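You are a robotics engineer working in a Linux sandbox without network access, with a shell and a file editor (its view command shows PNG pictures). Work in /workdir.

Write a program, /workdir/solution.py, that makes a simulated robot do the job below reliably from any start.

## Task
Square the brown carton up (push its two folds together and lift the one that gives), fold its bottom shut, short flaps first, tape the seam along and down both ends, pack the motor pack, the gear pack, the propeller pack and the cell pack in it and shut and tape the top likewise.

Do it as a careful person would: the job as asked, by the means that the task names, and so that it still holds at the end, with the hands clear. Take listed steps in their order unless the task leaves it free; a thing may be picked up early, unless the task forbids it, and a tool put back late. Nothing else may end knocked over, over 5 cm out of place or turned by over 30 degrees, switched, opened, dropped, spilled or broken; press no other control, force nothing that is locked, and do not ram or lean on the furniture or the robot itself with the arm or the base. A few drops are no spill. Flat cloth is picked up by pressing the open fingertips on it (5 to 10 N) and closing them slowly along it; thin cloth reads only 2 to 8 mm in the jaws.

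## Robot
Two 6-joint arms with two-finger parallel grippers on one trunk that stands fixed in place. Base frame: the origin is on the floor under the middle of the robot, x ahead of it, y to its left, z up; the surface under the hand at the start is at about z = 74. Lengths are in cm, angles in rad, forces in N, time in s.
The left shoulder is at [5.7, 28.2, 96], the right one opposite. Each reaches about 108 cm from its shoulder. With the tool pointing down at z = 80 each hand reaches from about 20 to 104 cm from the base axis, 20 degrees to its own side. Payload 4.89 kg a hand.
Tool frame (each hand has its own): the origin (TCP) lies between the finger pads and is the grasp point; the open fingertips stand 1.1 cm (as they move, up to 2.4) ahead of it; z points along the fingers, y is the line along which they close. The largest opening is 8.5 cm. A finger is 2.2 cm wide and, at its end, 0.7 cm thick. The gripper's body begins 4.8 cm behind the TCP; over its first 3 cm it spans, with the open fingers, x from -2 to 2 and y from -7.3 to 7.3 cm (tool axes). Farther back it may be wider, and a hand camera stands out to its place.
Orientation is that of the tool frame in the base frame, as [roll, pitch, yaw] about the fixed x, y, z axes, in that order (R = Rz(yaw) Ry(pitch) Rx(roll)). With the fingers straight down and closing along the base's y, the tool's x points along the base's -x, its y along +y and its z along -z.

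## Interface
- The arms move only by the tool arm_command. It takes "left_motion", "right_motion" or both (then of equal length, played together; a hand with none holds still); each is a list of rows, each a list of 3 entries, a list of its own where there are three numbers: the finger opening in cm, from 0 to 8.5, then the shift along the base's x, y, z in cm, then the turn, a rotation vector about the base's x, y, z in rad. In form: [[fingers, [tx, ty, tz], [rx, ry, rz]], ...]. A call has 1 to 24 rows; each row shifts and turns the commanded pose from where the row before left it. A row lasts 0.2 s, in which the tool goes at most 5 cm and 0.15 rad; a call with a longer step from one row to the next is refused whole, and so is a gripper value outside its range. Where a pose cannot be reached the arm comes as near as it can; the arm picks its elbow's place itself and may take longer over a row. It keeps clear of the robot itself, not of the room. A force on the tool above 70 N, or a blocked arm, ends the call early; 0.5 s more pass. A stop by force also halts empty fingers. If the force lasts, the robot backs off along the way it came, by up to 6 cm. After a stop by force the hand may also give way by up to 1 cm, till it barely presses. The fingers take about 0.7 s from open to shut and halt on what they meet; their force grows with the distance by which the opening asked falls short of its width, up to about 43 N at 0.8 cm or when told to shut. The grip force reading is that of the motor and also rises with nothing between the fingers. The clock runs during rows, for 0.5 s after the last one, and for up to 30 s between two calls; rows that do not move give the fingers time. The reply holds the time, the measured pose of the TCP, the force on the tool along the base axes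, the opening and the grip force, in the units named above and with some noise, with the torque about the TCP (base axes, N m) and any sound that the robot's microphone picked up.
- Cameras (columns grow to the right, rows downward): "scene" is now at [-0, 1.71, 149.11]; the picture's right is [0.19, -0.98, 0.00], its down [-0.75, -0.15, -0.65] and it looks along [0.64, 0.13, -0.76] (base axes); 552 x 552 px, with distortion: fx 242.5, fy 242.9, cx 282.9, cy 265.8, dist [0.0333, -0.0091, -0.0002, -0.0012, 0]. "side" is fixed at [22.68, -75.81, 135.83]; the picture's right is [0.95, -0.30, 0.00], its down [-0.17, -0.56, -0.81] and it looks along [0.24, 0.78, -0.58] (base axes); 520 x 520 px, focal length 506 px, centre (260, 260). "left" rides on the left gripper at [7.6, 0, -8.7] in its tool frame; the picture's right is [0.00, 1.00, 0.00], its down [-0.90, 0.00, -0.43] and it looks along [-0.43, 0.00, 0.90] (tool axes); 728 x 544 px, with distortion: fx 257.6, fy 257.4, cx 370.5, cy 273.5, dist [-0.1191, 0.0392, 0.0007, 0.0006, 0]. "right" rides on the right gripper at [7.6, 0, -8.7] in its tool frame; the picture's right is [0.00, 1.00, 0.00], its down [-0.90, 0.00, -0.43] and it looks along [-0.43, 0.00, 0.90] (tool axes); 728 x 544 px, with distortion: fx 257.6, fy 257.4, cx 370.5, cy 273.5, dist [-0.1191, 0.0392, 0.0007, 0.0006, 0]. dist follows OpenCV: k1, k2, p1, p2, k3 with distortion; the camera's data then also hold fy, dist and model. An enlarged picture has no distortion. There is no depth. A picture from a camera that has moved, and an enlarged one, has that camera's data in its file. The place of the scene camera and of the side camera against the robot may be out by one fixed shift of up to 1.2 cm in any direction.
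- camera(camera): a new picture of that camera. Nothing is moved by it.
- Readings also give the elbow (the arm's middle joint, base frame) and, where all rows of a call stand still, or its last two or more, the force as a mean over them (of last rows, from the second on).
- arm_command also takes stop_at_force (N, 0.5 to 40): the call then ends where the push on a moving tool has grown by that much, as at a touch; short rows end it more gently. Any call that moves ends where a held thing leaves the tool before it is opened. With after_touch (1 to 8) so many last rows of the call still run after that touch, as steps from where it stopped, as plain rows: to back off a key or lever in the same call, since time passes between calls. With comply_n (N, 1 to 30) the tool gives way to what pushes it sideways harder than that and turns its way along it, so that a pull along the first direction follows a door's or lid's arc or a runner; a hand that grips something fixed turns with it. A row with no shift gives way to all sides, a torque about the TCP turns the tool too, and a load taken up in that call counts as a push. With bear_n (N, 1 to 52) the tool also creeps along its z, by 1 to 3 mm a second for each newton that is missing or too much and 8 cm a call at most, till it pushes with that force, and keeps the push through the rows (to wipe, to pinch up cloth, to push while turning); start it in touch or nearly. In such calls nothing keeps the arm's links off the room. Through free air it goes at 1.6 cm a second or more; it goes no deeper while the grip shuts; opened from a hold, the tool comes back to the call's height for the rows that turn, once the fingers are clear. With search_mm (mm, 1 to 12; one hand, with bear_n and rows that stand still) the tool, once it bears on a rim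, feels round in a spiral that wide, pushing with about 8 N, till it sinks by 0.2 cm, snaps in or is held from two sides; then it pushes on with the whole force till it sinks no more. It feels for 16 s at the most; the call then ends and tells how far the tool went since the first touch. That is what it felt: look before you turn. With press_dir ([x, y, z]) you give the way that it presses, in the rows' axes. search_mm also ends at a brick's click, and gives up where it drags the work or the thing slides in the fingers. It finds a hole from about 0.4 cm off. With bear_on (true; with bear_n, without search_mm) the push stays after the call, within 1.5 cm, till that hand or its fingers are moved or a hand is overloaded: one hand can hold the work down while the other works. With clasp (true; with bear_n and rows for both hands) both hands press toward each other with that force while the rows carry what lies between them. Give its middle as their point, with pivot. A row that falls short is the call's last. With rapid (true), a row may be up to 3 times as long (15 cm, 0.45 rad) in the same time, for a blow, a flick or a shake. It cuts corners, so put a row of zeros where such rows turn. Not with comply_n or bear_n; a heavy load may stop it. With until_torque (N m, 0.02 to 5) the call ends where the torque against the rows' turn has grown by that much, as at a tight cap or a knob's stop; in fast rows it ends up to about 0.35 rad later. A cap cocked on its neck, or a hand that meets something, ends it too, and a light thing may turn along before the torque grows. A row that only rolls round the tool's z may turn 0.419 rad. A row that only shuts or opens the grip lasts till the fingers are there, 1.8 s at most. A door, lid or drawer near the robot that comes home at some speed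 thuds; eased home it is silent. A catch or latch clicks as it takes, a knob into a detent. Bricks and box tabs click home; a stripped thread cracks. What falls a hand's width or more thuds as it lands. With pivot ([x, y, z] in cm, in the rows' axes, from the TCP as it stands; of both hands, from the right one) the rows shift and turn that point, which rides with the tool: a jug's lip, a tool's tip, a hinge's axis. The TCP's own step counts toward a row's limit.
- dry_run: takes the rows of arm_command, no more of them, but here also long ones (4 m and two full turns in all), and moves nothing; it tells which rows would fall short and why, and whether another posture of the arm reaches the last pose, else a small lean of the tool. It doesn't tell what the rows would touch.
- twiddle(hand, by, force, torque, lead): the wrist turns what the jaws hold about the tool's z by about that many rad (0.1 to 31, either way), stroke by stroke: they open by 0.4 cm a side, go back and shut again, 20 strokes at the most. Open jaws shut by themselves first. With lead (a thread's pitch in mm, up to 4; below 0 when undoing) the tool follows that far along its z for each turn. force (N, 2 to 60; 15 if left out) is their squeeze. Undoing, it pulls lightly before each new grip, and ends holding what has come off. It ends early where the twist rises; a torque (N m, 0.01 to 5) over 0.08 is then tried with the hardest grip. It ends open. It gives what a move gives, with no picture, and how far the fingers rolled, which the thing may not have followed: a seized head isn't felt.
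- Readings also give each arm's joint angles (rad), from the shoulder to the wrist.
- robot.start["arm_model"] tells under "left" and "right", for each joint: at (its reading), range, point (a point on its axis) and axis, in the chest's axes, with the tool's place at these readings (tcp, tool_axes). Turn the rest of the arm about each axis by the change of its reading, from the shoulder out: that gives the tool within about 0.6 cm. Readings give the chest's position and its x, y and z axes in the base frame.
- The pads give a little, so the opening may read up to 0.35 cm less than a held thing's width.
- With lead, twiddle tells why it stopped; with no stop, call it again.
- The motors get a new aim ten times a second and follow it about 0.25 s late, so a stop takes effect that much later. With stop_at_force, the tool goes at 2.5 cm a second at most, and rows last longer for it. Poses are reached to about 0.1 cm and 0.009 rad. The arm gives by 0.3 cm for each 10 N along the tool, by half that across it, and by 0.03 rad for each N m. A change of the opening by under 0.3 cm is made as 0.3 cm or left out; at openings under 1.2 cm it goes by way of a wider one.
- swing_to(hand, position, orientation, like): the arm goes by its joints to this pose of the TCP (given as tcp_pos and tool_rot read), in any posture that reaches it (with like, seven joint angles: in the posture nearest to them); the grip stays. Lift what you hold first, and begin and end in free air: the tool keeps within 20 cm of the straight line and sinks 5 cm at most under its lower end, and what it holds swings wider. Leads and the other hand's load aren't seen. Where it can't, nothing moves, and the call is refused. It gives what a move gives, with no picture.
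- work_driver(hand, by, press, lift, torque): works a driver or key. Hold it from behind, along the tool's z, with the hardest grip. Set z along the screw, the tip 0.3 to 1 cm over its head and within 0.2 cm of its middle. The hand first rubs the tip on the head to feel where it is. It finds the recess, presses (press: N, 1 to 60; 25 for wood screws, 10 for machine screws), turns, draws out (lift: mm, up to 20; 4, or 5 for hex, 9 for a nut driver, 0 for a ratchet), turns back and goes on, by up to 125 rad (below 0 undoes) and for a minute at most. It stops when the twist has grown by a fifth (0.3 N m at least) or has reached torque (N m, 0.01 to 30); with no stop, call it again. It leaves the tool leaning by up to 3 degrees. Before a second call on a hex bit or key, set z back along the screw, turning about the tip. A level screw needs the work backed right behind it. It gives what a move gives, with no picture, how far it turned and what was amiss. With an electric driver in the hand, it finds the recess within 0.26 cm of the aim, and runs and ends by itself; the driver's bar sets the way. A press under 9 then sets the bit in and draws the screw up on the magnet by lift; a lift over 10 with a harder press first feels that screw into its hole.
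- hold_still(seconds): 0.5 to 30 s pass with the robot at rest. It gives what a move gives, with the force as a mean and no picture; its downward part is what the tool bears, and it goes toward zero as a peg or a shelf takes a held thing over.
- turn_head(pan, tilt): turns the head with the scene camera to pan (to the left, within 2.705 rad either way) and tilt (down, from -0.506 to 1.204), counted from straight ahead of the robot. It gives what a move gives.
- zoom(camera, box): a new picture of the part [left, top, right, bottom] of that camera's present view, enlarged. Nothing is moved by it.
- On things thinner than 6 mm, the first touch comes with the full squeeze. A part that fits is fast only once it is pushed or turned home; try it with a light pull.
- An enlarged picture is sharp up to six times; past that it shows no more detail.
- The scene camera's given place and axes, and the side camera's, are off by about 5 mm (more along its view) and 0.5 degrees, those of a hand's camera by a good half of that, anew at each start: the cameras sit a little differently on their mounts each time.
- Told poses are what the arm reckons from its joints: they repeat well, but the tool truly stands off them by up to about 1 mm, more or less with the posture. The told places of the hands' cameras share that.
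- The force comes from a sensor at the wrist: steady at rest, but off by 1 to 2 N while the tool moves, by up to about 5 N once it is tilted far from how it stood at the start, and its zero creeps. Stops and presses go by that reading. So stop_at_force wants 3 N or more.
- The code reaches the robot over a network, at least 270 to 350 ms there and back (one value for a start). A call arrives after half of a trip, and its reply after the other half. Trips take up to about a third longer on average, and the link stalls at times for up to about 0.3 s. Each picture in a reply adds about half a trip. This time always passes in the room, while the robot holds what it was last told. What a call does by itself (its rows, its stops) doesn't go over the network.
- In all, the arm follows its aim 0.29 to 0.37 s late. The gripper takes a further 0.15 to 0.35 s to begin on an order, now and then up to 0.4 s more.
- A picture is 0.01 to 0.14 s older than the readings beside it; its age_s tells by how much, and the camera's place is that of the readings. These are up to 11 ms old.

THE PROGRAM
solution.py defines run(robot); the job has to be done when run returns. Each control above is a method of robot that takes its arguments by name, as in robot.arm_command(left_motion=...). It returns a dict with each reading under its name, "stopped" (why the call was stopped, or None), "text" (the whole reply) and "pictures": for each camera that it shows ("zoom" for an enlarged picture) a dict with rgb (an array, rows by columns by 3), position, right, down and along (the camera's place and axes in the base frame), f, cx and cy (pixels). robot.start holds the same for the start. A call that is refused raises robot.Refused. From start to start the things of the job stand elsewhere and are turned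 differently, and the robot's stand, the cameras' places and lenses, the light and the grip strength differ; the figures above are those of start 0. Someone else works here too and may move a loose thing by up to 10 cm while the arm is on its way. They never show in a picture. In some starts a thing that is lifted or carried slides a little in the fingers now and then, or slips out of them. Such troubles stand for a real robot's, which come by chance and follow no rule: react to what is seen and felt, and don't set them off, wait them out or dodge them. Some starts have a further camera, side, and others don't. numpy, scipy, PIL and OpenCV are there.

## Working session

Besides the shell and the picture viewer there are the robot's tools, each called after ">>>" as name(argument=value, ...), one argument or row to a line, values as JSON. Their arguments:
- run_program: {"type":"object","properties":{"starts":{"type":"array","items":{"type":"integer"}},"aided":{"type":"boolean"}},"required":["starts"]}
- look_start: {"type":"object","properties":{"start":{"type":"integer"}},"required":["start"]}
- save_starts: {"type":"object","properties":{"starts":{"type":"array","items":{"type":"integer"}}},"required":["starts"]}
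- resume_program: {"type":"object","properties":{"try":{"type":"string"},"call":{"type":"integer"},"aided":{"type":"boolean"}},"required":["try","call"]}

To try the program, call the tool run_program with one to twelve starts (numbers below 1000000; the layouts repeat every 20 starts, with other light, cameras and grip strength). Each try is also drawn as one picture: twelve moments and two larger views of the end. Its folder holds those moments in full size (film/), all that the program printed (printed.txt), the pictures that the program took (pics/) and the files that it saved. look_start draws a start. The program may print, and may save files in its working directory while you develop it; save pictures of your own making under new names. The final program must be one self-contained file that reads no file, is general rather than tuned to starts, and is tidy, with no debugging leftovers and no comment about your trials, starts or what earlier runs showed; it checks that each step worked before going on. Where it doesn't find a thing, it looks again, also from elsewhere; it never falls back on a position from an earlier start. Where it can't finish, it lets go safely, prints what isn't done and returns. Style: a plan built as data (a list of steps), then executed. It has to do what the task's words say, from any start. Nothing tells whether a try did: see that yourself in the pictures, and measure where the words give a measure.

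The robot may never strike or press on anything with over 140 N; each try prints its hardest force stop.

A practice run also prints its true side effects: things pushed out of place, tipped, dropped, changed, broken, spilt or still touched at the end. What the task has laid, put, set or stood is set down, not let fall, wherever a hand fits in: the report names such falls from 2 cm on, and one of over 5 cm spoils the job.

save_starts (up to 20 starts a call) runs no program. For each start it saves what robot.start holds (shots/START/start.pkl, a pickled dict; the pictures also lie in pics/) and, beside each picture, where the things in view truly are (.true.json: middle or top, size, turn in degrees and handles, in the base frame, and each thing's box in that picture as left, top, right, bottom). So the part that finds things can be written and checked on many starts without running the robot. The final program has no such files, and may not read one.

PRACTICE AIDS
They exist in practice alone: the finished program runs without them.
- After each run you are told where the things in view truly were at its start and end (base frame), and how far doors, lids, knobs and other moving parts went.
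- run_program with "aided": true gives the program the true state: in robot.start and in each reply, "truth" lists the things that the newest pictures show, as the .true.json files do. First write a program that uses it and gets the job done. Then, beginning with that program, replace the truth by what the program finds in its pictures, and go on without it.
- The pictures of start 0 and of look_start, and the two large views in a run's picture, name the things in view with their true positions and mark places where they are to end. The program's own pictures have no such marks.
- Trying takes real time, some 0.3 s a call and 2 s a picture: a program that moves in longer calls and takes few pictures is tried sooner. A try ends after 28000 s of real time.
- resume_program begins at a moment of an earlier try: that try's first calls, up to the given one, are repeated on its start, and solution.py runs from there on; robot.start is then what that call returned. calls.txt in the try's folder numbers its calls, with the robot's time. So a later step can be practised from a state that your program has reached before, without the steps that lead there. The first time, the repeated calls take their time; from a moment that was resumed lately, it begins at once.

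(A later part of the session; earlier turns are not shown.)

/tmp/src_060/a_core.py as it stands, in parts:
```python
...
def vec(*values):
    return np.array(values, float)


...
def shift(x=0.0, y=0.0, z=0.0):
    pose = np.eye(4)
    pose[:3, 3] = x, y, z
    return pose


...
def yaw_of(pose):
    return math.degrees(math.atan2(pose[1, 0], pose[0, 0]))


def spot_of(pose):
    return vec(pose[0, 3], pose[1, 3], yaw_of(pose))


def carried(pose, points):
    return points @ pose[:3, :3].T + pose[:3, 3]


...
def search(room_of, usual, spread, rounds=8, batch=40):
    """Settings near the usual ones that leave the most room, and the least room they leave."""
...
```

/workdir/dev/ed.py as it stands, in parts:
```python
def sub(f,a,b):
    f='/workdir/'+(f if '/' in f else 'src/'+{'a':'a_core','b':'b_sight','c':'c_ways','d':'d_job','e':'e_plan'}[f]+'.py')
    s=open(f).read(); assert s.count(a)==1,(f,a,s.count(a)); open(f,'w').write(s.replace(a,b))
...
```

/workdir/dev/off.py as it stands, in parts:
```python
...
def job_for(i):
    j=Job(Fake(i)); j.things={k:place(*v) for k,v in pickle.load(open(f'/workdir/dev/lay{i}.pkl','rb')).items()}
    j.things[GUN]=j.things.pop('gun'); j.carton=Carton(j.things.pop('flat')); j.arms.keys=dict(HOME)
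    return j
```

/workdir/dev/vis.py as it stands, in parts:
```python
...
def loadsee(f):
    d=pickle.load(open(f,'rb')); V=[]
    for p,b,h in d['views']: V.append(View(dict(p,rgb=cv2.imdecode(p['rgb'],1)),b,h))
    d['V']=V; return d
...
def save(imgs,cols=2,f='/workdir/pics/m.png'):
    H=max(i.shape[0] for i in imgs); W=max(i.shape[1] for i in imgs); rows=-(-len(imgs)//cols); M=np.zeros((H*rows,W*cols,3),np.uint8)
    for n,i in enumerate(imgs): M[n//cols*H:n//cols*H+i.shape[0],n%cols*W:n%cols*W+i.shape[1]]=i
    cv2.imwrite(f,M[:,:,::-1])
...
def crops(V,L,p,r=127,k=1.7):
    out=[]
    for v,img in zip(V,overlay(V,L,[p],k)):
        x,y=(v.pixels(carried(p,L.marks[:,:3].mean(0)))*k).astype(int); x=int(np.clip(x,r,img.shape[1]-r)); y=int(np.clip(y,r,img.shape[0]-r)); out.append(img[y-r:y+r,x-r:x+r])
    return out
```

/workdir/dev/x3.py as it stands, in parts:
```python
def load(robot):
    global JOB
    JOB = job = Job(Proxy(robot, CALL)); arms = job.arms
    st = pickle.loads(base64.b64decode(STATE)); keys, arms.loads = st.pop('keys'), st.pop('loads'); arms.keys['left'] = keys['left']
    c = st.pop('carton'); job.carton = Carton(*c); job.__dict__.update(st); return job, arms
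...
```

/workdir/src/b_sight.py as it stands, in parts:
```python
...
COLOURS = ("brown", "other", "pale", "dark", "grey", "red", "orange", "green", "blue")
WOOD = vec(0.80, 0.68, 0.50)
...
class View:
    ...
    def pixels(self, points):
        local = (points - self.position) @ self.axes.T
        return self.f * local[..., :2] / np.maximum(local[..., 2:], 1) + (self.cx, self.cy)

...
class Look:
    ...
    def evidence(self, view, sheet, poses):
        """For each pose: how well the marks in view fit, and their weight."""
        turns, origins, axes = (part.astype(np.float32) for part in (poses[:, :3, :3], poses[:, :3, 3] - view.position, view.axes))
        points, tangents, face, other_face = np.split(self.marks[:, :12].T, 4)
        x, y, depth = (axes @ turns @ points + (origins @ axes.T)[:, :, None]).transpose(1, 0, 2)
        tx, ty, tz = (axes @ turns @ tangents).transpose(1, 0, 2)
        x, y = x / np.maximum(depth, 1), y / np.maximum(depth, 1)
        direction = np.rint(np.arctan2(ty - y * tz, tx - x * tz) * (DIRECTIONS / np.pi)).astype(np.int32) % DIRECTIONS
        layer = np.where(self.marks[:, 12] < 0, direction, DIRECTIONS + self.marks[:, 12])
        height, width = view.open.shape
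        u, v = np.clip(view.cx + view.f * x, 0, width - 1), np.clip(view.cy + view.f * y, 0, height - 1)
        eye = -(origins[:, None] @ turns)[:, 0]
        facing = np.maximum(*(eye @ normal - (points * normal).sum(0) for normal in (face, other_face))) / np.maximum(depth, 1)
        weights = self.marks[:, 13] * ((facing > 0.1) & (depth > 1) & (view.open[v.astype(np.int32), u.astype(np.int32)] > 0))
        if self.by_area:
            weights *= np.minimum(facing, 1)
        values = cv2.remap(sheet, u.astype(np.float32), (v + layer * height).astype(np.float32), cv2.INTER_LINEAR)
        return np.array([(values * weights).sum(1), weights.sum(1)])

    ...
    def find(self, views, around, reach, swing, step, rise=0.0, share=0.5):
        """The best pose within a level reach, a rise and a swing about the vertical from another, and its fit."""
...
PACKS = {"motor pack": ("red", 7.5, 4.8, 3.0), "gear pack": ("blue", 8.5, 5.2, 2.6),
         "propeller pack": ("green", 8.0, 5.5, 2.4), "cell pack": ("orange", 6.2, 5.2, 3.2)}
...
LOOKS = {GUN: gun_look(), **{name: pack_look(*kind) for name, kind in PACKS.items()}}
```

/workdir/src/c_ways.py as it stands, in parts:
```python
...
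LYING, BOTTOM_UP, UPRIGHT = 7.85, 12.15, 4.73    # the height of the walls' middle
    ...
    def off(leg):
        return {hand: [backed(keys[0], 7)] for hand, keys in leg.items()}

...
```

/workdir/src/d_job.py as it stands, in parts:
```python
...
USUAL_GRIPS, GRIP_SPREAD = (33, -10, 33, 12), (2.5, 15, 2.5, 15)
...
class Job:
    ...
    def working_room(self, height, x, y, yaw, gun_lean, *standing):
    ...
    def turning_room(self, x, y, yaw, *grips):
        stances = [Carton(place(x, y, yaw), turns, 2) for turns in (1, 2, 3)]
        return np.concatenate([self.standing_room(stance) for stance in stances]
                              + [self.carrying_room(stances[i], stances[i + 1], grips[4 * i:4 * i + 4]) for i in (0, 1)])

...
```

```bash
cd /workdir; cat dev/k5.py; cat dev/tail.py; cat dev/slip.py; cat dev/vis.py; cat dev/build.py; cat dev/off.py; diff backup/src_066/b_sight.py src/b_sight.py | grep -A14 "def pack_look" | head -50
```

```text
exec(open('/workdir/dev/vis.py').read())
out=[]
for f in sorted(glob.glob('/workdir/runs/06[78]*/see*.pkl')):
    d=pickle.load(open(f,'rb'))
    if d['who']!='drop': continue
    d=loadsee(f); t=d['kw']['t']; name=d['args'][0]; L=LOOKS[name]; _,l,w,h=PACKS[name]
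    rests=[shift(z=h/2+.3),shift(z=h/2+.3)@spin('x',180),shift(z=w/2+.3)@spin('x',90),shift(z=l/2+.3)@spin('y',90)]
    B=[leaflet_body(d['kw']['things']['leaflet'])]+(gun_bodies(d['kw']['things'][GUN]) if len(sys.argv)>1 else []); t0=time.time(); p0,f0=L.find_fallen(d['V'][:1],d['kw']['at'],30,rests,B); t1=time.time(); p,fit=L.find_fallen(d['V'][1:],p0[:3,3],4,rests,B); out+=crops(d['V'][1:],L,p)
    print(name[:5],t['yaw'],t.get('tilt'),'|',p0[:3,3]-t['centre'],'%.2f %.0fs'%(f0,t1-t0),p[:3,3]-t['centre'],round(yaw_of(p)),round(np.degrees(np.arccos(p[2,2]))),'fit %.2f %.1fs'%(fit,time.time()-t1))
save(out,6)
E=[]
for f in sorted(glob.glob('/workdir/runs/060*/see*.pkl')):
    d=pickle.load(open(f,'rb')); who,_,name=d['who'].partition(' ')
    if name in PACKS and name in d['T']:
        d=loadsee(f); t=d['T'][name]; a=list(d['args']); a[0]=a[0]@shift(z=0.4+PACKS[name][3]/2); a[2]=180; a[1]=min(a[1],20); p,fit=LOOKS[name].find(d['V'],*a,**d['kw'])
        E.append([who=='find_packs',*(p[:2,3]-t['centre'][:2]),(yaw_of(p)-t['yaw']+90)%180-90,fit])
E=np.array(E)
for k in (0,1): e=E[E[:,0]==k]; print(k,len(e),'max',abs(e[:,1:4]).max(0),'rms',e[:,1:4].std(0),'fit',e[:,4].min(),e[:,4].mean())


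# ================= development tail
import os, pickle, base64, time, traceback, inspect
np.set_printoptions(precision=2, suppress=True, linewidth=200)
class Proxy:
    def __init__(s, robot, n):
        s.r, s.n, s.start, s.Refused, s.T, s.clock = robot, n, robot.start, robot.Refused, {}, robot.start.get('clock', 0)
    def __getattr__(s, name):
        f = getattr(s.r, name)
        def call(**kw):
            r = f(**kw); s.n += 1; s.clock = r.get('clock', s.clock)
            for t in r.get('truth') or []: s.T[t['name'].replace('brown carton ', '')] = dict(t, n=s.n)
            if name == 'arm_command' and VERBOSE:
                fr = [x for x in inspect.stack()[1:4] if x.function not in ('follow', 'grip')][0]
                o = f'  {s.n} {s.clock:.0f}s {fr.function}:{fr.frame.f_locals.get("name", fr.lineno)} r{max(len(v) for k, v in kw.items() if k.endswith("motion"))}'
                for h in HANDS:
                    f3 = np.array(r[h + "_wrist_force"]) @ (JOB.carton.pose[:3, :3] if JOB.carton else np.eye(3))
                    o += f' {h[0].upper() if h + "_motion" in kw else h[0]}[{f3[0]:.1f} {f3[1]:.1f} {f3[2]:.1f}]' + (f'w{r[h + "_gripper_width"]:.2f}' if h + '_motion' in kw else '')
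                if fr.function == 'move': o += ' ' + str(np.array(fr.frame.f_locals['stations'][-1], float))
                if r['stopped']: o += ' STOP ' + r['stopped'][11:60]
                o += ''.join(' ' + l for l in r['text'].splitlines() if l.startswith('heard'))
                if VERBOSE > 1 or r['stopped'] or 'heard' in o: print(o)
            return r
        return call
JOB = None; STEP = [0]
def fresh(): return {k: t for k, t in JOB.robot.T.items() if t['n'] > JOB.robot.n - 4}
def true_error(pose):
    T = fresh(); inv = np.linalg.inv(pose); o = ''
    for k, nm in (('brown carton', 'F'), ('back wall', 'B'), ('left wall', 'L'), ('right wall', 'R')):
        if k in T: o += f" {nm}{carried(inv, np.array(T[k]['centre'], float))}"
    if 'brown carton' in T: o += f" dyaw {(T['brown carton']['yaw'] - yaw_of(pose) + 90) % 180 - 90:.1f}"
    return o + ' ' + ' '.join(sorted(''.join(w[0] for w in k.split()) + f"={t['now']:.0f}" for k, t in T.items() if 'now' in t and abs(t['now']) > 3))
def true_pose(c):
    T = fresh(); f = T.get('brown carton')
    if not f: return None
    y0 = yaw_of(c.pose); yaw = y0 + (f['yaw'] - y0 + 90) % 180 - 90
    if c.turns is None: return place(*f['centre'][:2], yaw) @ shift(-7.5)
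    for a, b in (('left wall', 'right wall'), ('brown carton', 'back wall')):
        if a in T and b in T: return place(*(np.array(T[a]['centre'][:2]) + T[b]['centre'][:2]) / 2, yaw)
    return place(*f['centre'][:2], yaw) @ shift(-1.3 * (c.turns == 0), {1: -7.5, 3: 7.5}.get(c.turns, 0))
_init = View.__init__
def init(self, picture, balls=(), hulls=()):
    _init(self, picture, balls, hulls); self.raw = (dict(picture, rgb=cv2.imencode('.png', np.ascontiguousarray(picture['rgb']))[1]), balls, hulls)
View.__init__ = init
def dump(views, who, tp, a, k):
    c = JOB.carton
    pickle.dump(dict(views=[(dict(v.raw[0], position=v.position), *v.raw[1:]) for v in views], who=who, true=tp, T=fresh(), carton=c and (c.pose, c.turns, c.folds), args=a, kw=k, step=STEP[0], keys=JOB.arms.keys), open(f'see{JOB.robot.n:03d}.pkl', 'wb'))
def brief(v): return '[' + ' '.join(f'{x:.1f}' for x in v) + ']'
_cfind = Carton.find
def cfind(self, views, *a):
    pose, fit = _cfind(self, views, *a); tp = true_pose(self)
    print(f'  {JOB.robot.n} carton {self.turns},{self.folds} moved {brief(spot_of(np.linalg.inv(self.pose) @ pose))} fit {fit:.2f}' + ('' if tp is None else f' err {brief(spot_of(np.linalg.inv(tp) @ pose))} ' + true_error(pose).split('dyaw')[-1].split(' ', 2)[-1]))
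    dump(views, 'carton', tp, a, {})
    return (tp, 1.0) if CHEAT and tp is not None else (pose, fit)
Carton.find = cfind
_find = Look.find
def find(self, views, *a, **k):
    pose, fit = _find(self, views, *a, **k); fr = inspect.stack()[1]; who = fr.function; T = fresh()
    if who == '<genexpr>': return pose, fit
    name = fr.frame.f_locals.get("name", "") or next((k for k, l in LOOKS.items() if l is self), "")
    o = f'  {JOB.robot.n} {who} {name} {brief(spot_of(pose))} fit {fit:.2f}'
    if who == 'calibrate': o = f'  calibrate {(np.linalg.inv(a[0]) @ pose)[:3, 3]} {fit:.2f}'
    elif who != 'survey': dump(views, who + ' ' + name, None, a, k)
    if (name == GUN) and 'blue tape gun' in T:
        t = T['blue tape gun']; o += f" err {brief(spot_of(np.linalg.inv(pose) @ place(*t['centre'][:2], t['yaw']) @ shift(-9.45, -1.7)))}"
    if name in PACKS and name in T:
        t = T[name]; e = spot_of(np.linalg.inv(pose) @ place(*t['centre'][:2], t['yaw'])); e[2] = (e[2] + 90) % 180 - 90; o += f" err {brief(e)}"
    if who != 'survey' or VERBOSE > 1 or fit < 0.3: print(o)
    return pose, fit
Look.find = find
_gs = grasp_seen
def grasp_seen(view, tool, grasp):
    G, fit = _gs(view, tool, grasp); g = grasp @ np.linalg.inv(G); t = fresh().get('blue tape gun')
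    e = brief(carried(np.linalg.inv(tool @ np.linalg.inv(G)), np.array(t['centre'], float)) - (9.45, 1.7, 2.9)) if t else ''
    print(f'  {JOB.robot.n} grasp slide {carried(g, grasp[:3, 3])[0] - grasp[0, 3]:.1f} turn {np.degrees(np.arctan2(-g[2, 0], g[0, 0])):.1f} fit {fit:.2f} err {e}')
    return G, fit
_search = search
def search(room_of, *a, **k):
    s, m = _search(room_of, *a, **k)
    if m < 1 or inspect.stack()[1].function == 'choose_places': print(f'  search {inspect.stack()[1].function} {s.round(0)} room {m:.1f} at {room_of(*s).argmin()}')
    return s, m
def snap(job, size=50, at=None):
    c = job.robot.camera(camera='scene')['pictures']['scene'] if not hasattr(job, 'cam') else job.cam
    job.cam = {k: c[k] for k in ('position', 'right', 'down', 'along', 'f', 'cx', 'cy')}
    d = (job.carton.pose[:3, 3] + Z * 12 if at is None else at) - np.array(c['position']); zc = d @ c['along']
    u, v, k = c['cx'] + c['f'] * (d @ c['right']) / zc, c['cy'] + c['f'] * (d @ c['down']) / zc, c['f'] * size / 2 / zc
    job.robot.zoom(camera='scene', box=[int(max(0, u - k)), int(max(0, v - k)), int(min(551, u + k)), int(min(551, v + k))])
    print(f'  {job.robot.n} snap' + true_error(job.carton.pose))
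_run, _Job = run, Job
class Stop(BaseException): pass
def wrap(number, step):
    action = step.action
    def act(job, *a):
        if number < FIRST and not STEP[0]: return
        if number >= LAST: raise Stop
        STEP[0] = number; print(f'#{number} {step.what} @{job.robot.n} {job.robot.clock:.0f}s')
        try: action(job, *a)
        except Failure:
            if job.carton and VERBOSE: snap(job)
            raise
        if number in SNAPS: snap(job)
        st = {k: v for k, v in job.__dict__.items() if k not in ('robot', 'arms', 'carton', 'cam')}
        st.update(keys=job.arms.keys, loads=job.arms.loads, carton=(job.carton.pose, job.carton.turns, job.carton.folds))
        open(f'state{number + 1}' + ('_%d' % job.robot.n if os.path.exists(f'state{number + 1}.txt') else '') + '.txt', 'w').write(f'{job.robot.n} ' + base64.b64encode(pickle.dumps(st)).decode())
    step.action = act
def run(robot):
    global JOB, Job
    JOB = job = _Job(Proxy(robot, CALL)); Job = lambda robot: job
    if STATE:
        st = pickle.loads(base64.b64decode(STATE)); job.arms.keys, job.arms.loads = st.pop('keys'), st.pop('loads')
        c = st.pop('carton'); job.carton = Carton(c[0], c[1], c[2] or 0); job.__dict__.update(st)
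        for d in (job.things, job.places):
            if 'gun' in d: d[GUN] = d.pop('gun')
    for number, step in enumerate(PLAN): wrap(number, step)
    try: _run(job.robot)
    except Stop: pass
    except Exception: print(traceback.format_exc()[-900:])
    print(f'END @{job.robot.n} {job.robot.clock:.0f}s')
    if QUIET: print(' ' * 1500)

# ---- practice slips: the fingers open in mid-move
import zlib
SLIP = dict(n=0, left=None, rng=None)
_getattr = Proxy.__getattr__
def slip_getattr(s, name):
    call = _getattr(s, name)
    if name != 'arm_command': return call
    def slipping(**kw):
        if SLIP['rng'] is None:
            SLIP['rng'] = np.random.default_rng(zlib.crc32(np.ascontiguousarray(s.start['pictures']['scene']['rgb'][::9, ::9]).tobytes()) + SEED if 'scene' in s.start.get('pictures', {}) else SEED)
        who = [x.function for x in inspect.stack()[1:4] if x.function not in ('follow', 'grip')][0]
        for hand, span in SLIP_SPAN.items():
            rows = kw.get(hand + '_motion')
            if rows and JOB.arms.holds(hand) and 'stop_at_force' not in kw and who in SLIP_IN and SLIP['n'] < SLIP_MAX and STEP[0] in SLIP_STEPS:
                if SLIP['left'] is None: SLIP['left'] = int(SLIP['rng'].integers(*span))
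                k = SLIP['left']; SLIP['left'] -= len(rows)
                if k < len(rows):
                    k = min(k, 21); SLIP['left'] = None; SLIP['n'] += 1; w = min(8.5, JOB.arms.width(hand) + 1.0)
                    new = {m: [list(r) for r in v[:k + 3]] for m, v in kw.items() if m.endswith('motion')}
                    for r in new[hand + '_motion'][k:]: r[0] = w
                    call(**new); s.hold_still(seconds=1)
                    r = dict(call(**{hand + '_motion': [[rows[0][0], [0, 0, 0], [0, 0, 0]]]}))
                    r['stopped'] = f'stopped in row {k + 1} ({hand} hand): the held thing left the tool'
                    print(f'  {s.n} SLIP in {who} hand at {np.array(r[hand + "_tcp_pos"])}')
                    return r
        return call(**kw)
    return slipping
Proxy.__getattr__ = slip_getattr
SEED, SLIP_MAX, SLIP_STEPS, SLIP_IN, SLIP_SPAN = 0, 1, range(99), ('travel', 'take_gun', 'lay_gun_down', 'pack'), {'right': (5, 100)}
import sys,json,glob,pickle,time
for f in('a_core','b_sight','c_ways','d_job'): exec(open(f'/workdir/src/{f}.py').read())
np.set_printoptions(precision=2,suppress=True,linewidth=220)
def truth(s):
    T={}
    for f in glob.glob(f'/workdir/shots/{s}/pics/*.true.json'):
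        d=json.load(open(f)); L=d if isinstance(d,list) else d.get('things',d)
        for t in L: T[t['name']]=t
    return T
def true_spots(T):
    out={}
    for k,n,off,dy in(('brown carton','flat',(-7.5,0),180),('packing tray','tray',(0,0),0),('carton leaflet','leaflet',(-9.65,0),90),('blue tape gun','gun',(-9.45,-1.7),0),*[(p,p,(0,0),0) for p in PACKS]):
        if k in T: out[n]=spot_of(place(*T[k]['centre'][:2],T[k]['yaw']+dy)@shift(*off))
    return out
def draw(img,view,look,pose,col):
    for m in look.marks:
        u,v=view.pixels(carried(pose,m[:3])); cv2.circle(img,(int(round(u*16)),int(round(v*16))),14,col if m[12]<0 else (255,255,0),-1,cv2.LINE_AA,4)
def loadpic(f):
    c=json.load(open(f[:-4]+'.json')); c['rgb']=cv2.imread(f)[:,:,::-1].copy(); return c
def loadsee(f):
    d=pickle.load(open(f,'rb')); V=[]
    for p,b,h in d['views']: V.append(View(dict(p,rgb=cv2.imdecode(p['rgb'],1)),b,h))
    d['V']=V; return d
def overlay(V,look,poses,k=1.0):
    out=[]
    for v in V:
        img=(v.rgb*255*(0.5+0.5*v.open[...,None])).astype(np.uint8); img=cv2.resize(img,None,fx=k,fy=k,interpolation=cv2.INTER_CUBIC)
        for pose,col in zip(poses,((255,0,0),(0,0,255),(0,255,0))):
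            if pose is None: continue
            eye=carried(np.linalg.inv(pose),v.position)
            for m in look.marks:
                if max((eye-m[:3])@m[6:9],(eye-m[:3])@m[9:12])<0.1*np.linalg.norm(eye-m[:3]): continue
                u,w=(v.pixels(carried(pose,m[:3]))+0.5)*k-0.5; cv2.circle(img,(int(round(u*16)),int(round(w*16))),18,col if m[12]<0 else (255,255,0),-1,cv2.LINE_AA,4)
        out.append(img)
    return out
def save(imgs,cols=2,f='/workdir/pics/m.png'):
    H=max(i.shape[0] for i in imgs); W=max(i.shape[1] for i in imgs); rows=-(-len(imgs)//cols); M=np.zeros((H*rows,W*cols,3),np.uint8)
    for n,i in enumerate(imgs): M[n//cols*H:n//cols*H+i.shape[0],n%cols*W:n%cols*W+i.shape[1]]=i
    cv2.imwrite(f,M[:,:,::-1])
def calib(s):
    st=pickle.load(open(f'/workdir/shots/{s}/start.pkl','rb')); out={}
    for h in HANDS:
        pose=shift(*st[h+'_tcp_pos']); pose[:3,:3]=Rotation.from_euler('xyz',st[h+'_tool_rot']).as_matrix()
        v=View(st['pictures'][h]); p,fit=fingertips_look(8.5).find([v],pose,1.0,0,0.16,rise=1.2); out[h]=v.axes@(p[:3,3]-pose[:3,3])
    return out
def crops(V,L,p,r=127,k=1.7):
    out=[]
    for v,img in zip(V,overlay(V,L,[p],k)):
        x,y=(v.pixels(carried(p,L.marks[:,:3].mean(0)))*k).astype(int); x=int(np.clip(x,r,img.shape[1]-r)); y=int(np.clip(y,r,img.shape[0]-r)); out.append(img[y-r:y+r,x-r:x+r])
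    return out
"""build.py final | dev [run=DIR] [first=N] [last=N] [v=N] [snaps=1,2] [extra=file]"""
import sys,glob
src=''.join(open(f).read() for f in sorted(glob.glob('/workdir/src/*.py')))
if sys.argv[1]=='dev':
    o=dict(a.split('=') for a in sys.argv[2:]); first=int(o.get('first',0)); call,state=0,''
    if first:
        f=glob.glob(f"/workdir/runs/{o['run']}*/**/state{first}.txt",recursive=True)[0]; call,state=open(f).read().split(); print('resume',f.split('/')[3],call)
    sn=o.get('snaps','')
    src+=open('/workdir/dev/tail.py').read()+f"\nQUIET={o.get('quiet',1)}\nCHEAT={o.get('cheat',0)}\nFIRST,LAST,CALL,VERBOSE,SNAPS,STATE={first},{o.get('last',99)},{call},{o.get('v',1)},{'range(2,99)' if sn=='all' else '['+sn+']'},{state!r}\n"
    if 'extra' in o: src+=open('/workdir/dev/'+o['extra']).read()
open('/workdir/solution.py','w').write(src); compile(src,'solution.py','exec')
exec(open('/workdir/dev/vis.py').read())
class Fake:
    def __init__(s,i): s.start=pickle.load(open(f'/workdir/shots/{i}/start.pkl','rb'))
def job_for(i):
    j=Job(Fake(i)); j.things={k:place(*v) for k,v in pickle.load(open(f'/workdir/dev/lay{i}.pkl','rb')).items()}
    j.things[GUN]=j.things.pop('gun'); j.carton=Carton(j.things.pop('flat')); j.arms.keys=dict(HOME)
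    return j
< def pack_look(colour, length, width, height):
<     top = 0.4 + height
<     look = Look().box(length, width, 0.4, top, rest=0.4, count=5)
<     border = grid(np.linspace(-0.4, 0.4, 5) * length, (0.15 - width / 2, width / 2 - 0.15), top)
<     look.patch(colour, border + grid((0.15 - length / 2, length / 2 - 0.15), (-1.5, 0, 1.5), top), 5)
<     return look.patch("pale", grid((-2, 0, 2), (-0.7, 0, 0.7), top), 1.5)
---
> def pack_look(colour, *size):
>     """Its origin is its middle. White labels cover most of its top and of its long sides."""
>     half = vec(*size) / 2
>     look = Look(by_area=True).box(*size[:2], -half[2], half[2], rest=1, count=6)
>     for face in (X, -X, Y, -Y, Z, -Z):
>         points = np.array([point for point in lattice(3, 3, 3) / 3 if point @ face == 1])
>         label = (abs(points[:, 0]) < 1) & (abs(points[:, 2]) < 1 if face[1] else (face[2] > 0) & (abs(points[:, 1] + 0.3) < 0.5))
>         for kind, part in ((colour, points[~label]), ("grey", points[label])):
>             if len(part):
>                 look.patch(kind, part * (half - 0.15) + 0.15 * face, len(part) / (2 * half @ abs(face)) * 0.5, face)
>     return look
```

View /workdir/pics/m.png

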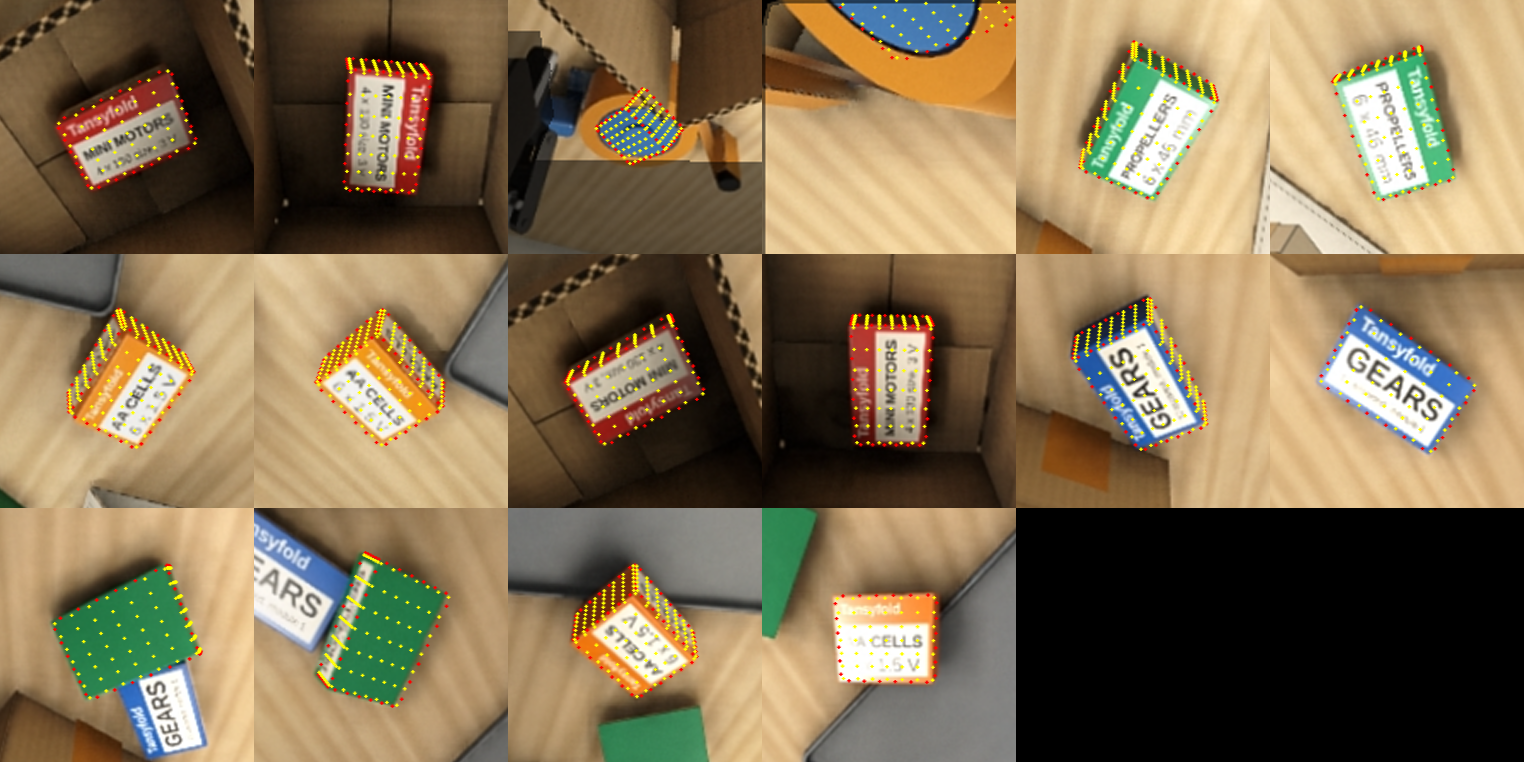

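```bash
cd /workdir; cat > dev/k6.py <<'E'
exec(open('/workdir/dev/vis.py').read())
E=[];low=[]
for f in sorted(glob.glob('/workdir/runs/060*/see*.pkl')):
    d=pickle.load(open(f,'rb')); who,_,name=d['who'].partition(' ')
    if name in PACKS and name in d['T']:
        d=loadsee(f); t=d['T'][name]; a=list(d['args']); a[0]=a[0]@shift(z=0.4+PACKS[name][3]/2); a[2]=180; a[1]=min(a[1],20); p,fit=LOOKS[name].find(d['V'],*a,share=0.15)
        E.append([who=='find_packs',*(p[:2,3]-t['centre'][:2]),(yaw_of(p)-t['yaw']+180)%360-180,fit]); low.append((fit,crops(d['V'],LOOKS[name],p,90,1.7)[0]))
E=np.array(E)
for k in (0,1): e=E[E[:,0]==k]; print(k,len(e),'max',abs(e[:,1:4]).max(0),'rms',e[:,1:4].std(0),'fit',np.sort(e[:,4])[:5],e[:,4].mean())
low.sort(key=lambda x:x[0]); save([x[1] for x in low[:8]],8)
E
time python3 dev/k6.py
```

```text
0 51 max [0.36 0.49 2.18] rms [0.15 0.17 0.7 ] fit [0.2  0.21 0.22 0.23 0.24] 0.358436403347442
1 12 max [0.42 0.22 1.36] rms [0.14 0.13 0.64] fit [0.15 0.16 0.19 0.19 0.2 ] 0.2755878175215161
real	0m57.393s
user	1m26.415s
sys	0m11.328s
```

View /workdir/pics/m.png

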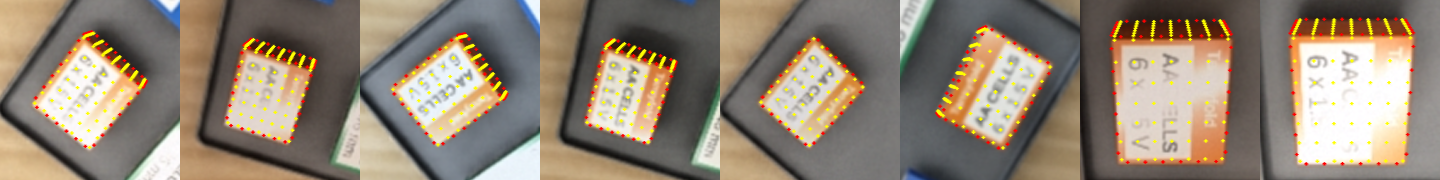

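```bash
cd /workdir; cat > dev/l1.py <<'E'
exec(open('/workdir/dev/off.py').read())
j=job_for(2); print({k:spot_of(v) for k,v in j.things.items()}, spot_of(j.carton.pose))
j.standing_up_room=lambda *a: vec(5)
for h in (BOTTOM_UP,UPRIGHT):
  for u in ((72,-20,45),(72,-20,80),(35,25,110),(35,25,80),(40,20,140),(75,-25,20),(30,30,130)):
    f=lambda x,y,yaw,l: j.working_room(h,x,y,yaw,l)
    s,r=search(f,(*u,26),(8,8,20,9),10); print(h,u,s,round(r,1),f(*s).round(0))
for u in ((72,-20,92),(35,25,110),(35,25,80)):
    s,r=search(j.turning_room,(*u,*USUAL_GRIPS*2),(7,9,15,*GRIP_SPREAD*2),10); print(s,round(r,1),j.turning_room(*s).round(0))
E
time python3 dev/l1.py; ls shots/2/pics
```

```text
{'tray': array([  60.2,    8.8, -167. ]), 'leaflet': array([106.52,  -3.55,  47.71]), 'edge': array([ 60.48, -27.45,  45.19]), 'motor pack': array([ 63.2,  15.7, -77. ]), 'gear pack': array([ 54.5,  13.6, -77. ]), 'propeller pack': array([ 66.,   4., -77.]), 'cell pack': array([ 57.2,   2. , -77. ]), 'tape gun': array([108.08, -41.69,  16.74])} [ 82.74 -17.76 168.  ]
12.15 (72, -20, 45) [ 58.37 -14.12  36.67  36.84] -5.1 [-5. -5.  5. -1. 24. 12. 19.  6. 11. 14. 20.  2. 15. 22. 14. 20. -2.  8.  5. 10.  3.]
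12.15 (72, -20, 80) [ 58.54 -15.42  40.    44.  ] -5.3 [-4. -5.  5.  1. 25. 12. 19.  7. 12. 14. 20.  2. 16. 23. 14. 20. -2.  9.  5. 10.  3.]
12.15 (35, 25, 110) [33.61 11.54 70.   42.26] -5.4 [ 0. -5.  5.  2.  3.  5. 19.  6. 11. 10. 20.  2.  2.  3.  1. 20. -2.  8.  7. 10.  3.]
12.15 (35, 25, 80) [35.53 12.37 59.2  29.73] -2.8 [-2. -3.  5.  1.  2.  7. 19.  6. 10.  8. 20.  2. -0. -1.  6. 20.  1.  6.  5. 10.  3.]
12.15 (40, 20, 140) [ 34.35   6.68 133.64  44.  ] -6.5 [ 1. -3.  5. -2.  2.  7. 19. -3. 22. 13. 20. -6. 12. 19.  7. 20. -1. 12.  5. 10. -6.]
12.15 (75, -25, 20) [ 59.08 -16.04  39.55  44.  ] -5.5 [-3. -5.  5. -3. 23. 12. 19.  7. 12. 14. 20.  2. 16. 23. 14. 20. -4. 10.  5. 10.  3.]
12.15 (30, 30, 130) [28.9  14.   90.02 44.  ] -7.7 [ 7. -7.  5. -0.  3. -0. 19.  7. 16. 13. 20.  2.  2.  3. -3. 20. -8. 15.  7. 10. -3.]
4.73 (72, -20, 45) [ 61.63 -15.55  38.53  36.32] -3.4 [-3. -3.  5. -0. 25.  6. 12.  6. 11. 10. 12.  2. 15. 23.  6. 12. -1. 10.  2.  3.  3.]
4.73 (72, -20, 80) [ 61.76 -16.01  40.    41.05] -3.5 [-3. -3.  5.  1. 25.  7. 12.  6. 11. 10. 12.  2. 15. 23.  6. 12. -1. 10.  2.  3.  3.]
4.73 (35, 25, 110) [36.78 12.55 70.64 40.34] -2.5 [-2. -2.  5.  1.  1.  7. 12.  6. 11.  6. 12.  2. -1. -1.  5. 12. -0.  9.  5.  3.  3.]
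4.73 (35, 25, 80) [36.82 12.43 69.66 33.29] -2.5 [-2. -3.  5.  1.  1.  7. 12.  6. 10.  6. 12.  2. -1. -1.  5. 12. -1. 10.  4.  3.  3.]
4.73 (40, 20, 140) [ 39.85   5.34 101.75  43.52] -4.8 [ 0. -5.  5.  5.  8.  5. 12.  3. 20.  6. 12. -1.  8. 14.  3. 12. -3. 19.  8.  3. -2.]
4.73 (75, -25, 20) [ 61.69 -15.89  39.02  39.31] -3.6 [-3. -4.  5. -0. 25.  7. 12.  6. 11. 10. 12.  2. 15. 23.  6. 12. -0. 10.  2.  3.  3.]
4.73 (30, 30, 130) [31.29 14.06 90.   44.  ] -5.9 [ 5. -5.  5.  0.  1.  2. 12.  8. 14.  7. 12.  2.  0.  1. -1. 12. -6. 15. 11.  3.  2.]
[ 71.56 -18.15  87.97  33.18  -9.33  34.14   0.87  31.84  -7.13  32.17   6.72] -0.8 [ 3.  2.  2. -1.  3.  2.  6. 20.  3.  9.  7. 17. 14.  8. 22.  2.  4. 20.  1.  6.  3. 18. 10.  4. 22.  1.]
[ 39.8   40.37  94.47  36.21 -11.17  32.88  19.1   35.4    7.81  30.74   4.57] -1.9 [10. 22. 10. 18. 10. 22. -2.  3.  7.  9.  5. 22.  1.  6. 10. 10. -2.  4.  8.  4.  7. 21.  2.  4.  8. 10.]
[ 38.88  30.34  75.92  32.43  -5.89  33.09  14.27  31.41 -16.03  31.89  15.97] -2.0 [ 3. 13.  6. 11.  3. 13. -2.  3. 12.  9.  3. 17.  3.  6. 10.  3. -2.  0.  8.  6.  3. 17.  2.  3. 11.  3.]
000_left.json
000_left.png
000_left.true.json
000_right.json
000_right.png
000_right.true.json
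000_scene.json
000_scene.png
000_scene.true.json
000_side.json
000_side.png
000_side.true.json
real	0m36.225s
user	0m35.089s
sys	0m1.224s
```

View /workdir/shots/2/pics/000_scene.png

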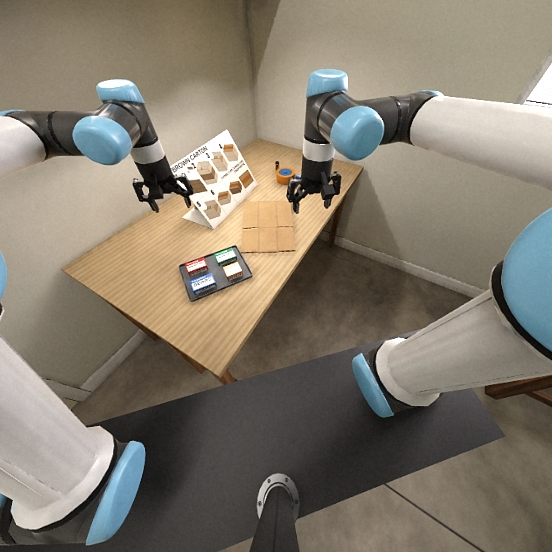

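```bash
cd /workdir; cat > dev/k7.py <<'E'
exec(open('/workdir/dev/vis.py').read())
def hsv(v):
    rgb=v.rgb; hue, sat, value = cv2.split(cv2.cvtColor(rgb, cv2.COLOR_RGB2HSV))
    wood = (abs(hue - 33) < 14) & (abs(sat - 0.4) < 0.24) & (value > 0.45)
    if wood.mean() > 0.03: rgb = rgb * (WOOD / np.median(rgb[wood], 0)).astype(np.float32)
    H=cv2.cvtColor(rgb, cv2.COLOR_RGB2HSV); return H, np.percentile(H[wood],[5,95],axis=0)
for f in sorted(glob.glob('/workdir/runs/060*/see*.pkl')):
    d=pickle.load(open(f,'rb')); who,_,name=d['who'].partition(' ')
    if name=='cell pack' and name in d['T']:
        d=loadsee(f); a=list(d['args']); a[0]=a[0]@shift(z=0.4+PACKS[name][3]/2); a[2]=180; a[1]=min(a[1],20); L=LOOKS[name]; p,fit=L.find(d['V'],*a,share=0.15)
        v=d['V'][0]; H,w=hsv(v); o=''
        for k in ('orange','grey'):
            m=L.marks[(L.marks[:,12]==COLOURS.index(k))&(L.marks[:,8]>0.5)]; u=v.pixels(carried(p,m[:,:3])).astype(int); o+=' '+str(np.percentile(H[u[:,1],u[:,0]],[20,80],axis=0).T.ravel())
        print(who[:4],'%.2f'%fit,o,w[:,:2].T.ravel())
E
python3 dev/k7.py
```

```text
find 0.32  [30.22 33.31  0.47  0.72  0.88  1.  ] [41.97 56.38  0.04  0.07  0.78  1.01] [33.06 42.08  0.2   0.59]
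see_ 0.28  [26.22 33.54  0.11  0.62  0.97  1.06] [ 24.6  133.43   0.01   0.04   0.95   1.02] [34.17 38.61  0.26  0.44]
find 0.28  [27.42 32.07  0.39  0.67  0.86  1.  ] [47.59 78.35  0.02  0.05  0.78  1.01] [34.13 41.69  0.23  0.48]
see_ 0.40  [27.18 30.17  0.48  0.8   0.92  0.99] [42.89 48.9   0.03  0.05  0.58  0.99] [34.04 38.14  0.31  0.41]
find 0.36  [26.02 28.23  0.53  0.74  0.93  1.09] [56.11 97.25  0.03  0.05  0.79  1.14] [34.54 41.87  0.16  0.56]
see_ 0.39  [27.   46.46  0.24  0.79  0.94  0.98] [49.21 72.94  0.01  0.05  0.67  0.98] [33.59 37.79  0.29  0.45]
find 0.15  [29.01 50.81  0.05  0.58  0.84  1.02] [59.05 85.72  0.03  0.05  0.88  1.02] [34.47 42.84  0.19  0.44]
see_ 0.22  [ 27.47 127.09   0.02   0.61   0.92   0.99] [ 63.17 159.47   0.01   0.02   0.9    1.  ] [33.06 38.83  0.31  0.54]
from 0.20  [30.3  39.74  0.17  0.62  0.85  1.02] [50.79 65.58  0.02  0.05  0.89  1.  ] [33.13 41.38  0.19  0.55]
find 0.39  [25.21 27.39  0.56  0.79  0.88  1.05] [56.07 69.57  0.07  0.08  0.76  1.09] [33.47 42.5   0.23  0.55]
see_ 0.40  [24.45 26.74  0.57  0.77  0.9   1.07] [50.22 55.45  0.09  0.1   0.78  1.04] [33.9  38.16  0.3   0.43]
find 0.19  [29.63 33.82  0.3   0.6   0.85  1.01] [36.54 40.29  0.08  0.09  0.8   0.99] [32.2  37.47  0.32  0.54]
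see_ 0.25  [28.02 39.16  0.15  0.66  1.01  1.08] [42.05 44.67  0.09  0.11  0.81  1.05] [33.37 38.32  0.34  0.51]
find 0.16  [ 24.27 136.91   0.04   0.54   0.82   1.06] [156.79 198.39   0.03   0.06   0.93   1.1 ] [33.76 44.51  0.1   0.54]
see_ 0.21  [23.04 49.92  0.08  0.67  0.82  1.05] [185.86 203.41   0.04   0.07   0.92   1.09] [33.86 40.27  0.18  0.53]
from 0.23  [27.24 45.06  0.08  0.68  0.67  1.02] [ 77.94 139.72   0.03   0.04   0.82   1.  ] [33.94 49.59  0.07  0.55]
find 0.20  [25.47 29.46  0.38  0.62  0.92  1.1 ] [47.85 53.    0.07  0.08  0.87  1.09] [34.05 38.9   0.3   0.55]
see_ 0.32  [24.11 29.97  0.22  0.75  0.9   1.04] [41.95 47.04  0.07  0.09  0.85  1.06] [34.53 38.41  0.31  0.42]
find 0.43  [27.17 30.12  0.46  0.76  0.86  1.09] [46.86 52.06  0.08  0.09  0.82  1.1 ] [33.29 39.44  0.26  0.55]
see_ 0.46  [25.07 28.14  0.68  0.87  0.84  1.1 ] [40.74 43.94  0.11  0.13  0.64  1.07] [33.87 38.26  0.31  0.42]
find 0.25  [26.08 30.98  0.42  0.68  0.78  1.01] [57.17 73.35  0.05  0.07  0.72  1.04] [34.6  43.34  0.22  0.51]
see_ 0.31  [25.31 34.92  0.18  0.73  0.87  1.  ] [ 50.93 211.63   0.01   0.05   0.8    1.02] [34.64 39.4   0.32  0.42]
find 0.39  [28.8  32.04  0.53  0.78  0.82  0.96] [40.6  47.47  0.08  0.09  0.73  0.96] [32.28 38.03  0.24  0.55]
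see_ 0.38  [30.75 37.87  0.37  0.81  0.82  0.84] [36.47 40.19  0.11  0.12  0.65  0.84] [32.51 42.14  0.33  0.43]
find 0.19  [23.84 35.42  0.07  0.62  0.85  1.17] [65.97 99.13  0.02  0.04  0.91  1.12] [34.47 44.77  0.14  0.54]
see_ 0.24  [22.47 33.98  0.06  0.63  1.06  1.22] [101.83 213.54   0.02   0.05   1.13   1.25] [33.49 37.79  0.29  0.56]
from 0.36  [24.9  28.23  0.33  0.73  0.74  1.09] [47.48 58.49  0.04  0.06  0.84  1.04] [33.97 38.32  0.16  0.45]
```

```bash
cd /workdir; cat dev/ed.py; cat > /tmp/e.py <<'E'
exec(open('/workdir/dev/ed.py').read())
sub('b','''        label = (abs(points[:, 0]) < 1) & (abs(points[:, 2]) < 1 if face[1] else (face[2] > 0) & (abs(points[:, 1] + 0.3) < 0.5))
        for kind, part in ((colour, points[~label]), ("grey", points[label])):
''','''        inside = np.sort(abs(points))[:, 1] < 1 if face[1] or face[2] > 0 else np.zeros(len(points), bool)
        for kind, part in ((colour, points[~inside]), ("grey", points[inside & (abs(points[:, 1]) != 2 / 3)])):
''')
sub('b','weights *= np.minimum(facing, 1)','weights *= 3 * np.minimum(facing, 1)')
E
python3 /tmp/e.py; sed -i 's/a\[2\]=180/a[2]=90/; s/share=0.15/share=0.4/; s/+180)%360-180/+90)%180-90/' dev/k6.py; (python3 dev/k6.py > /tmp/k6.txt &) ; sed -i '/^E=\[\]/,$d' dev/k5.py; OMP_NUM_THREADS=1 python3 dev/k5.py 1; cat /tmp/k6.txt
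```

```text
def sub(f,a,b):
    f='/workdir/'+(f if '/' in f else 'src/'+{'a':'a_core','b':'b_sight','c':'c_ways','d':'d_job','e':'e_plan'}[f]+'.py')
    s=open(f).read(); assert s.count(a)==1,(f,a,s.count(a)); open(f,'w').write(s.replace(a,b))
def between(f,a,z,b):
    f='/workdir/'+(f if '/' in f else 'src/'+{'a':'a_core','b':'b_sight','c':'c_ways','d':'d_job','e':'e_plan'}[f]+'.py')
    s=open(f).read(); assert s.count(a)==1,(f,a,s.count(a)); i=s.index(a); j=len(s) if z is None else s.index(z,i+1); open(f,'w').write(s[:i]+b+s[j:])
motor 55.0 0 | [ 0.12 -0.15 -0.11] 0.54 6s [-0.04 -0.02  0.26] -125 2 fit 0.47 6.3s
gear  59.0 0 | [ 0.24  0.18 -0.24] 0.49 5s [-0.01  0.05  0.35] 58 3 fit 0.39 5.8s
prope 75.0 0 | [-0.1   0.02  0.21] 0.40 4s [-0.04  0.06  0.12] 76 2 fit 0.42 5.7s
cell  91.0 16 | [-0.02  0.06  0.83] 0.39 4s [-0.11  0.12  0.12] 92 18 fit 0.34 5.5s
motor -121.0 0 | [-0.1   0.01  0.13] 0.56 5s [ 0.13  0.07 -0.3 ] 60 6 fit 0.46 5.7s
gear  114.0 0 | [ 0.   -0.17  0.09] 0.28 4s [ 0.08 -0.09  0.  ] 113 0 fit 0.39 4.7s
prope 33.0 150 | [-0.08 -0.27  0.14] 0.45 4s [-0.07  0.1  -0.1 ] -148 154 fit 0.48 4.3s
cell  153.0 16 | [-0.02 -0.1  -0.22] 0.35 4s [ 0.03 -0.08 -0.36] -29 10 fit 0.42 4.2s
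0 51 max [0.33 0.43 1.34] rms [0.14 0.16 0.66] fit [0.31 0.31 0.31 0.34 0.34] 0.4589356101464792
1 12 max [0.36 0.23 1.36] rms [0.13 0.13 0.65] fit [0.24 0.25 0.28 0.28 0.3 ] 0.3659071187845632
```

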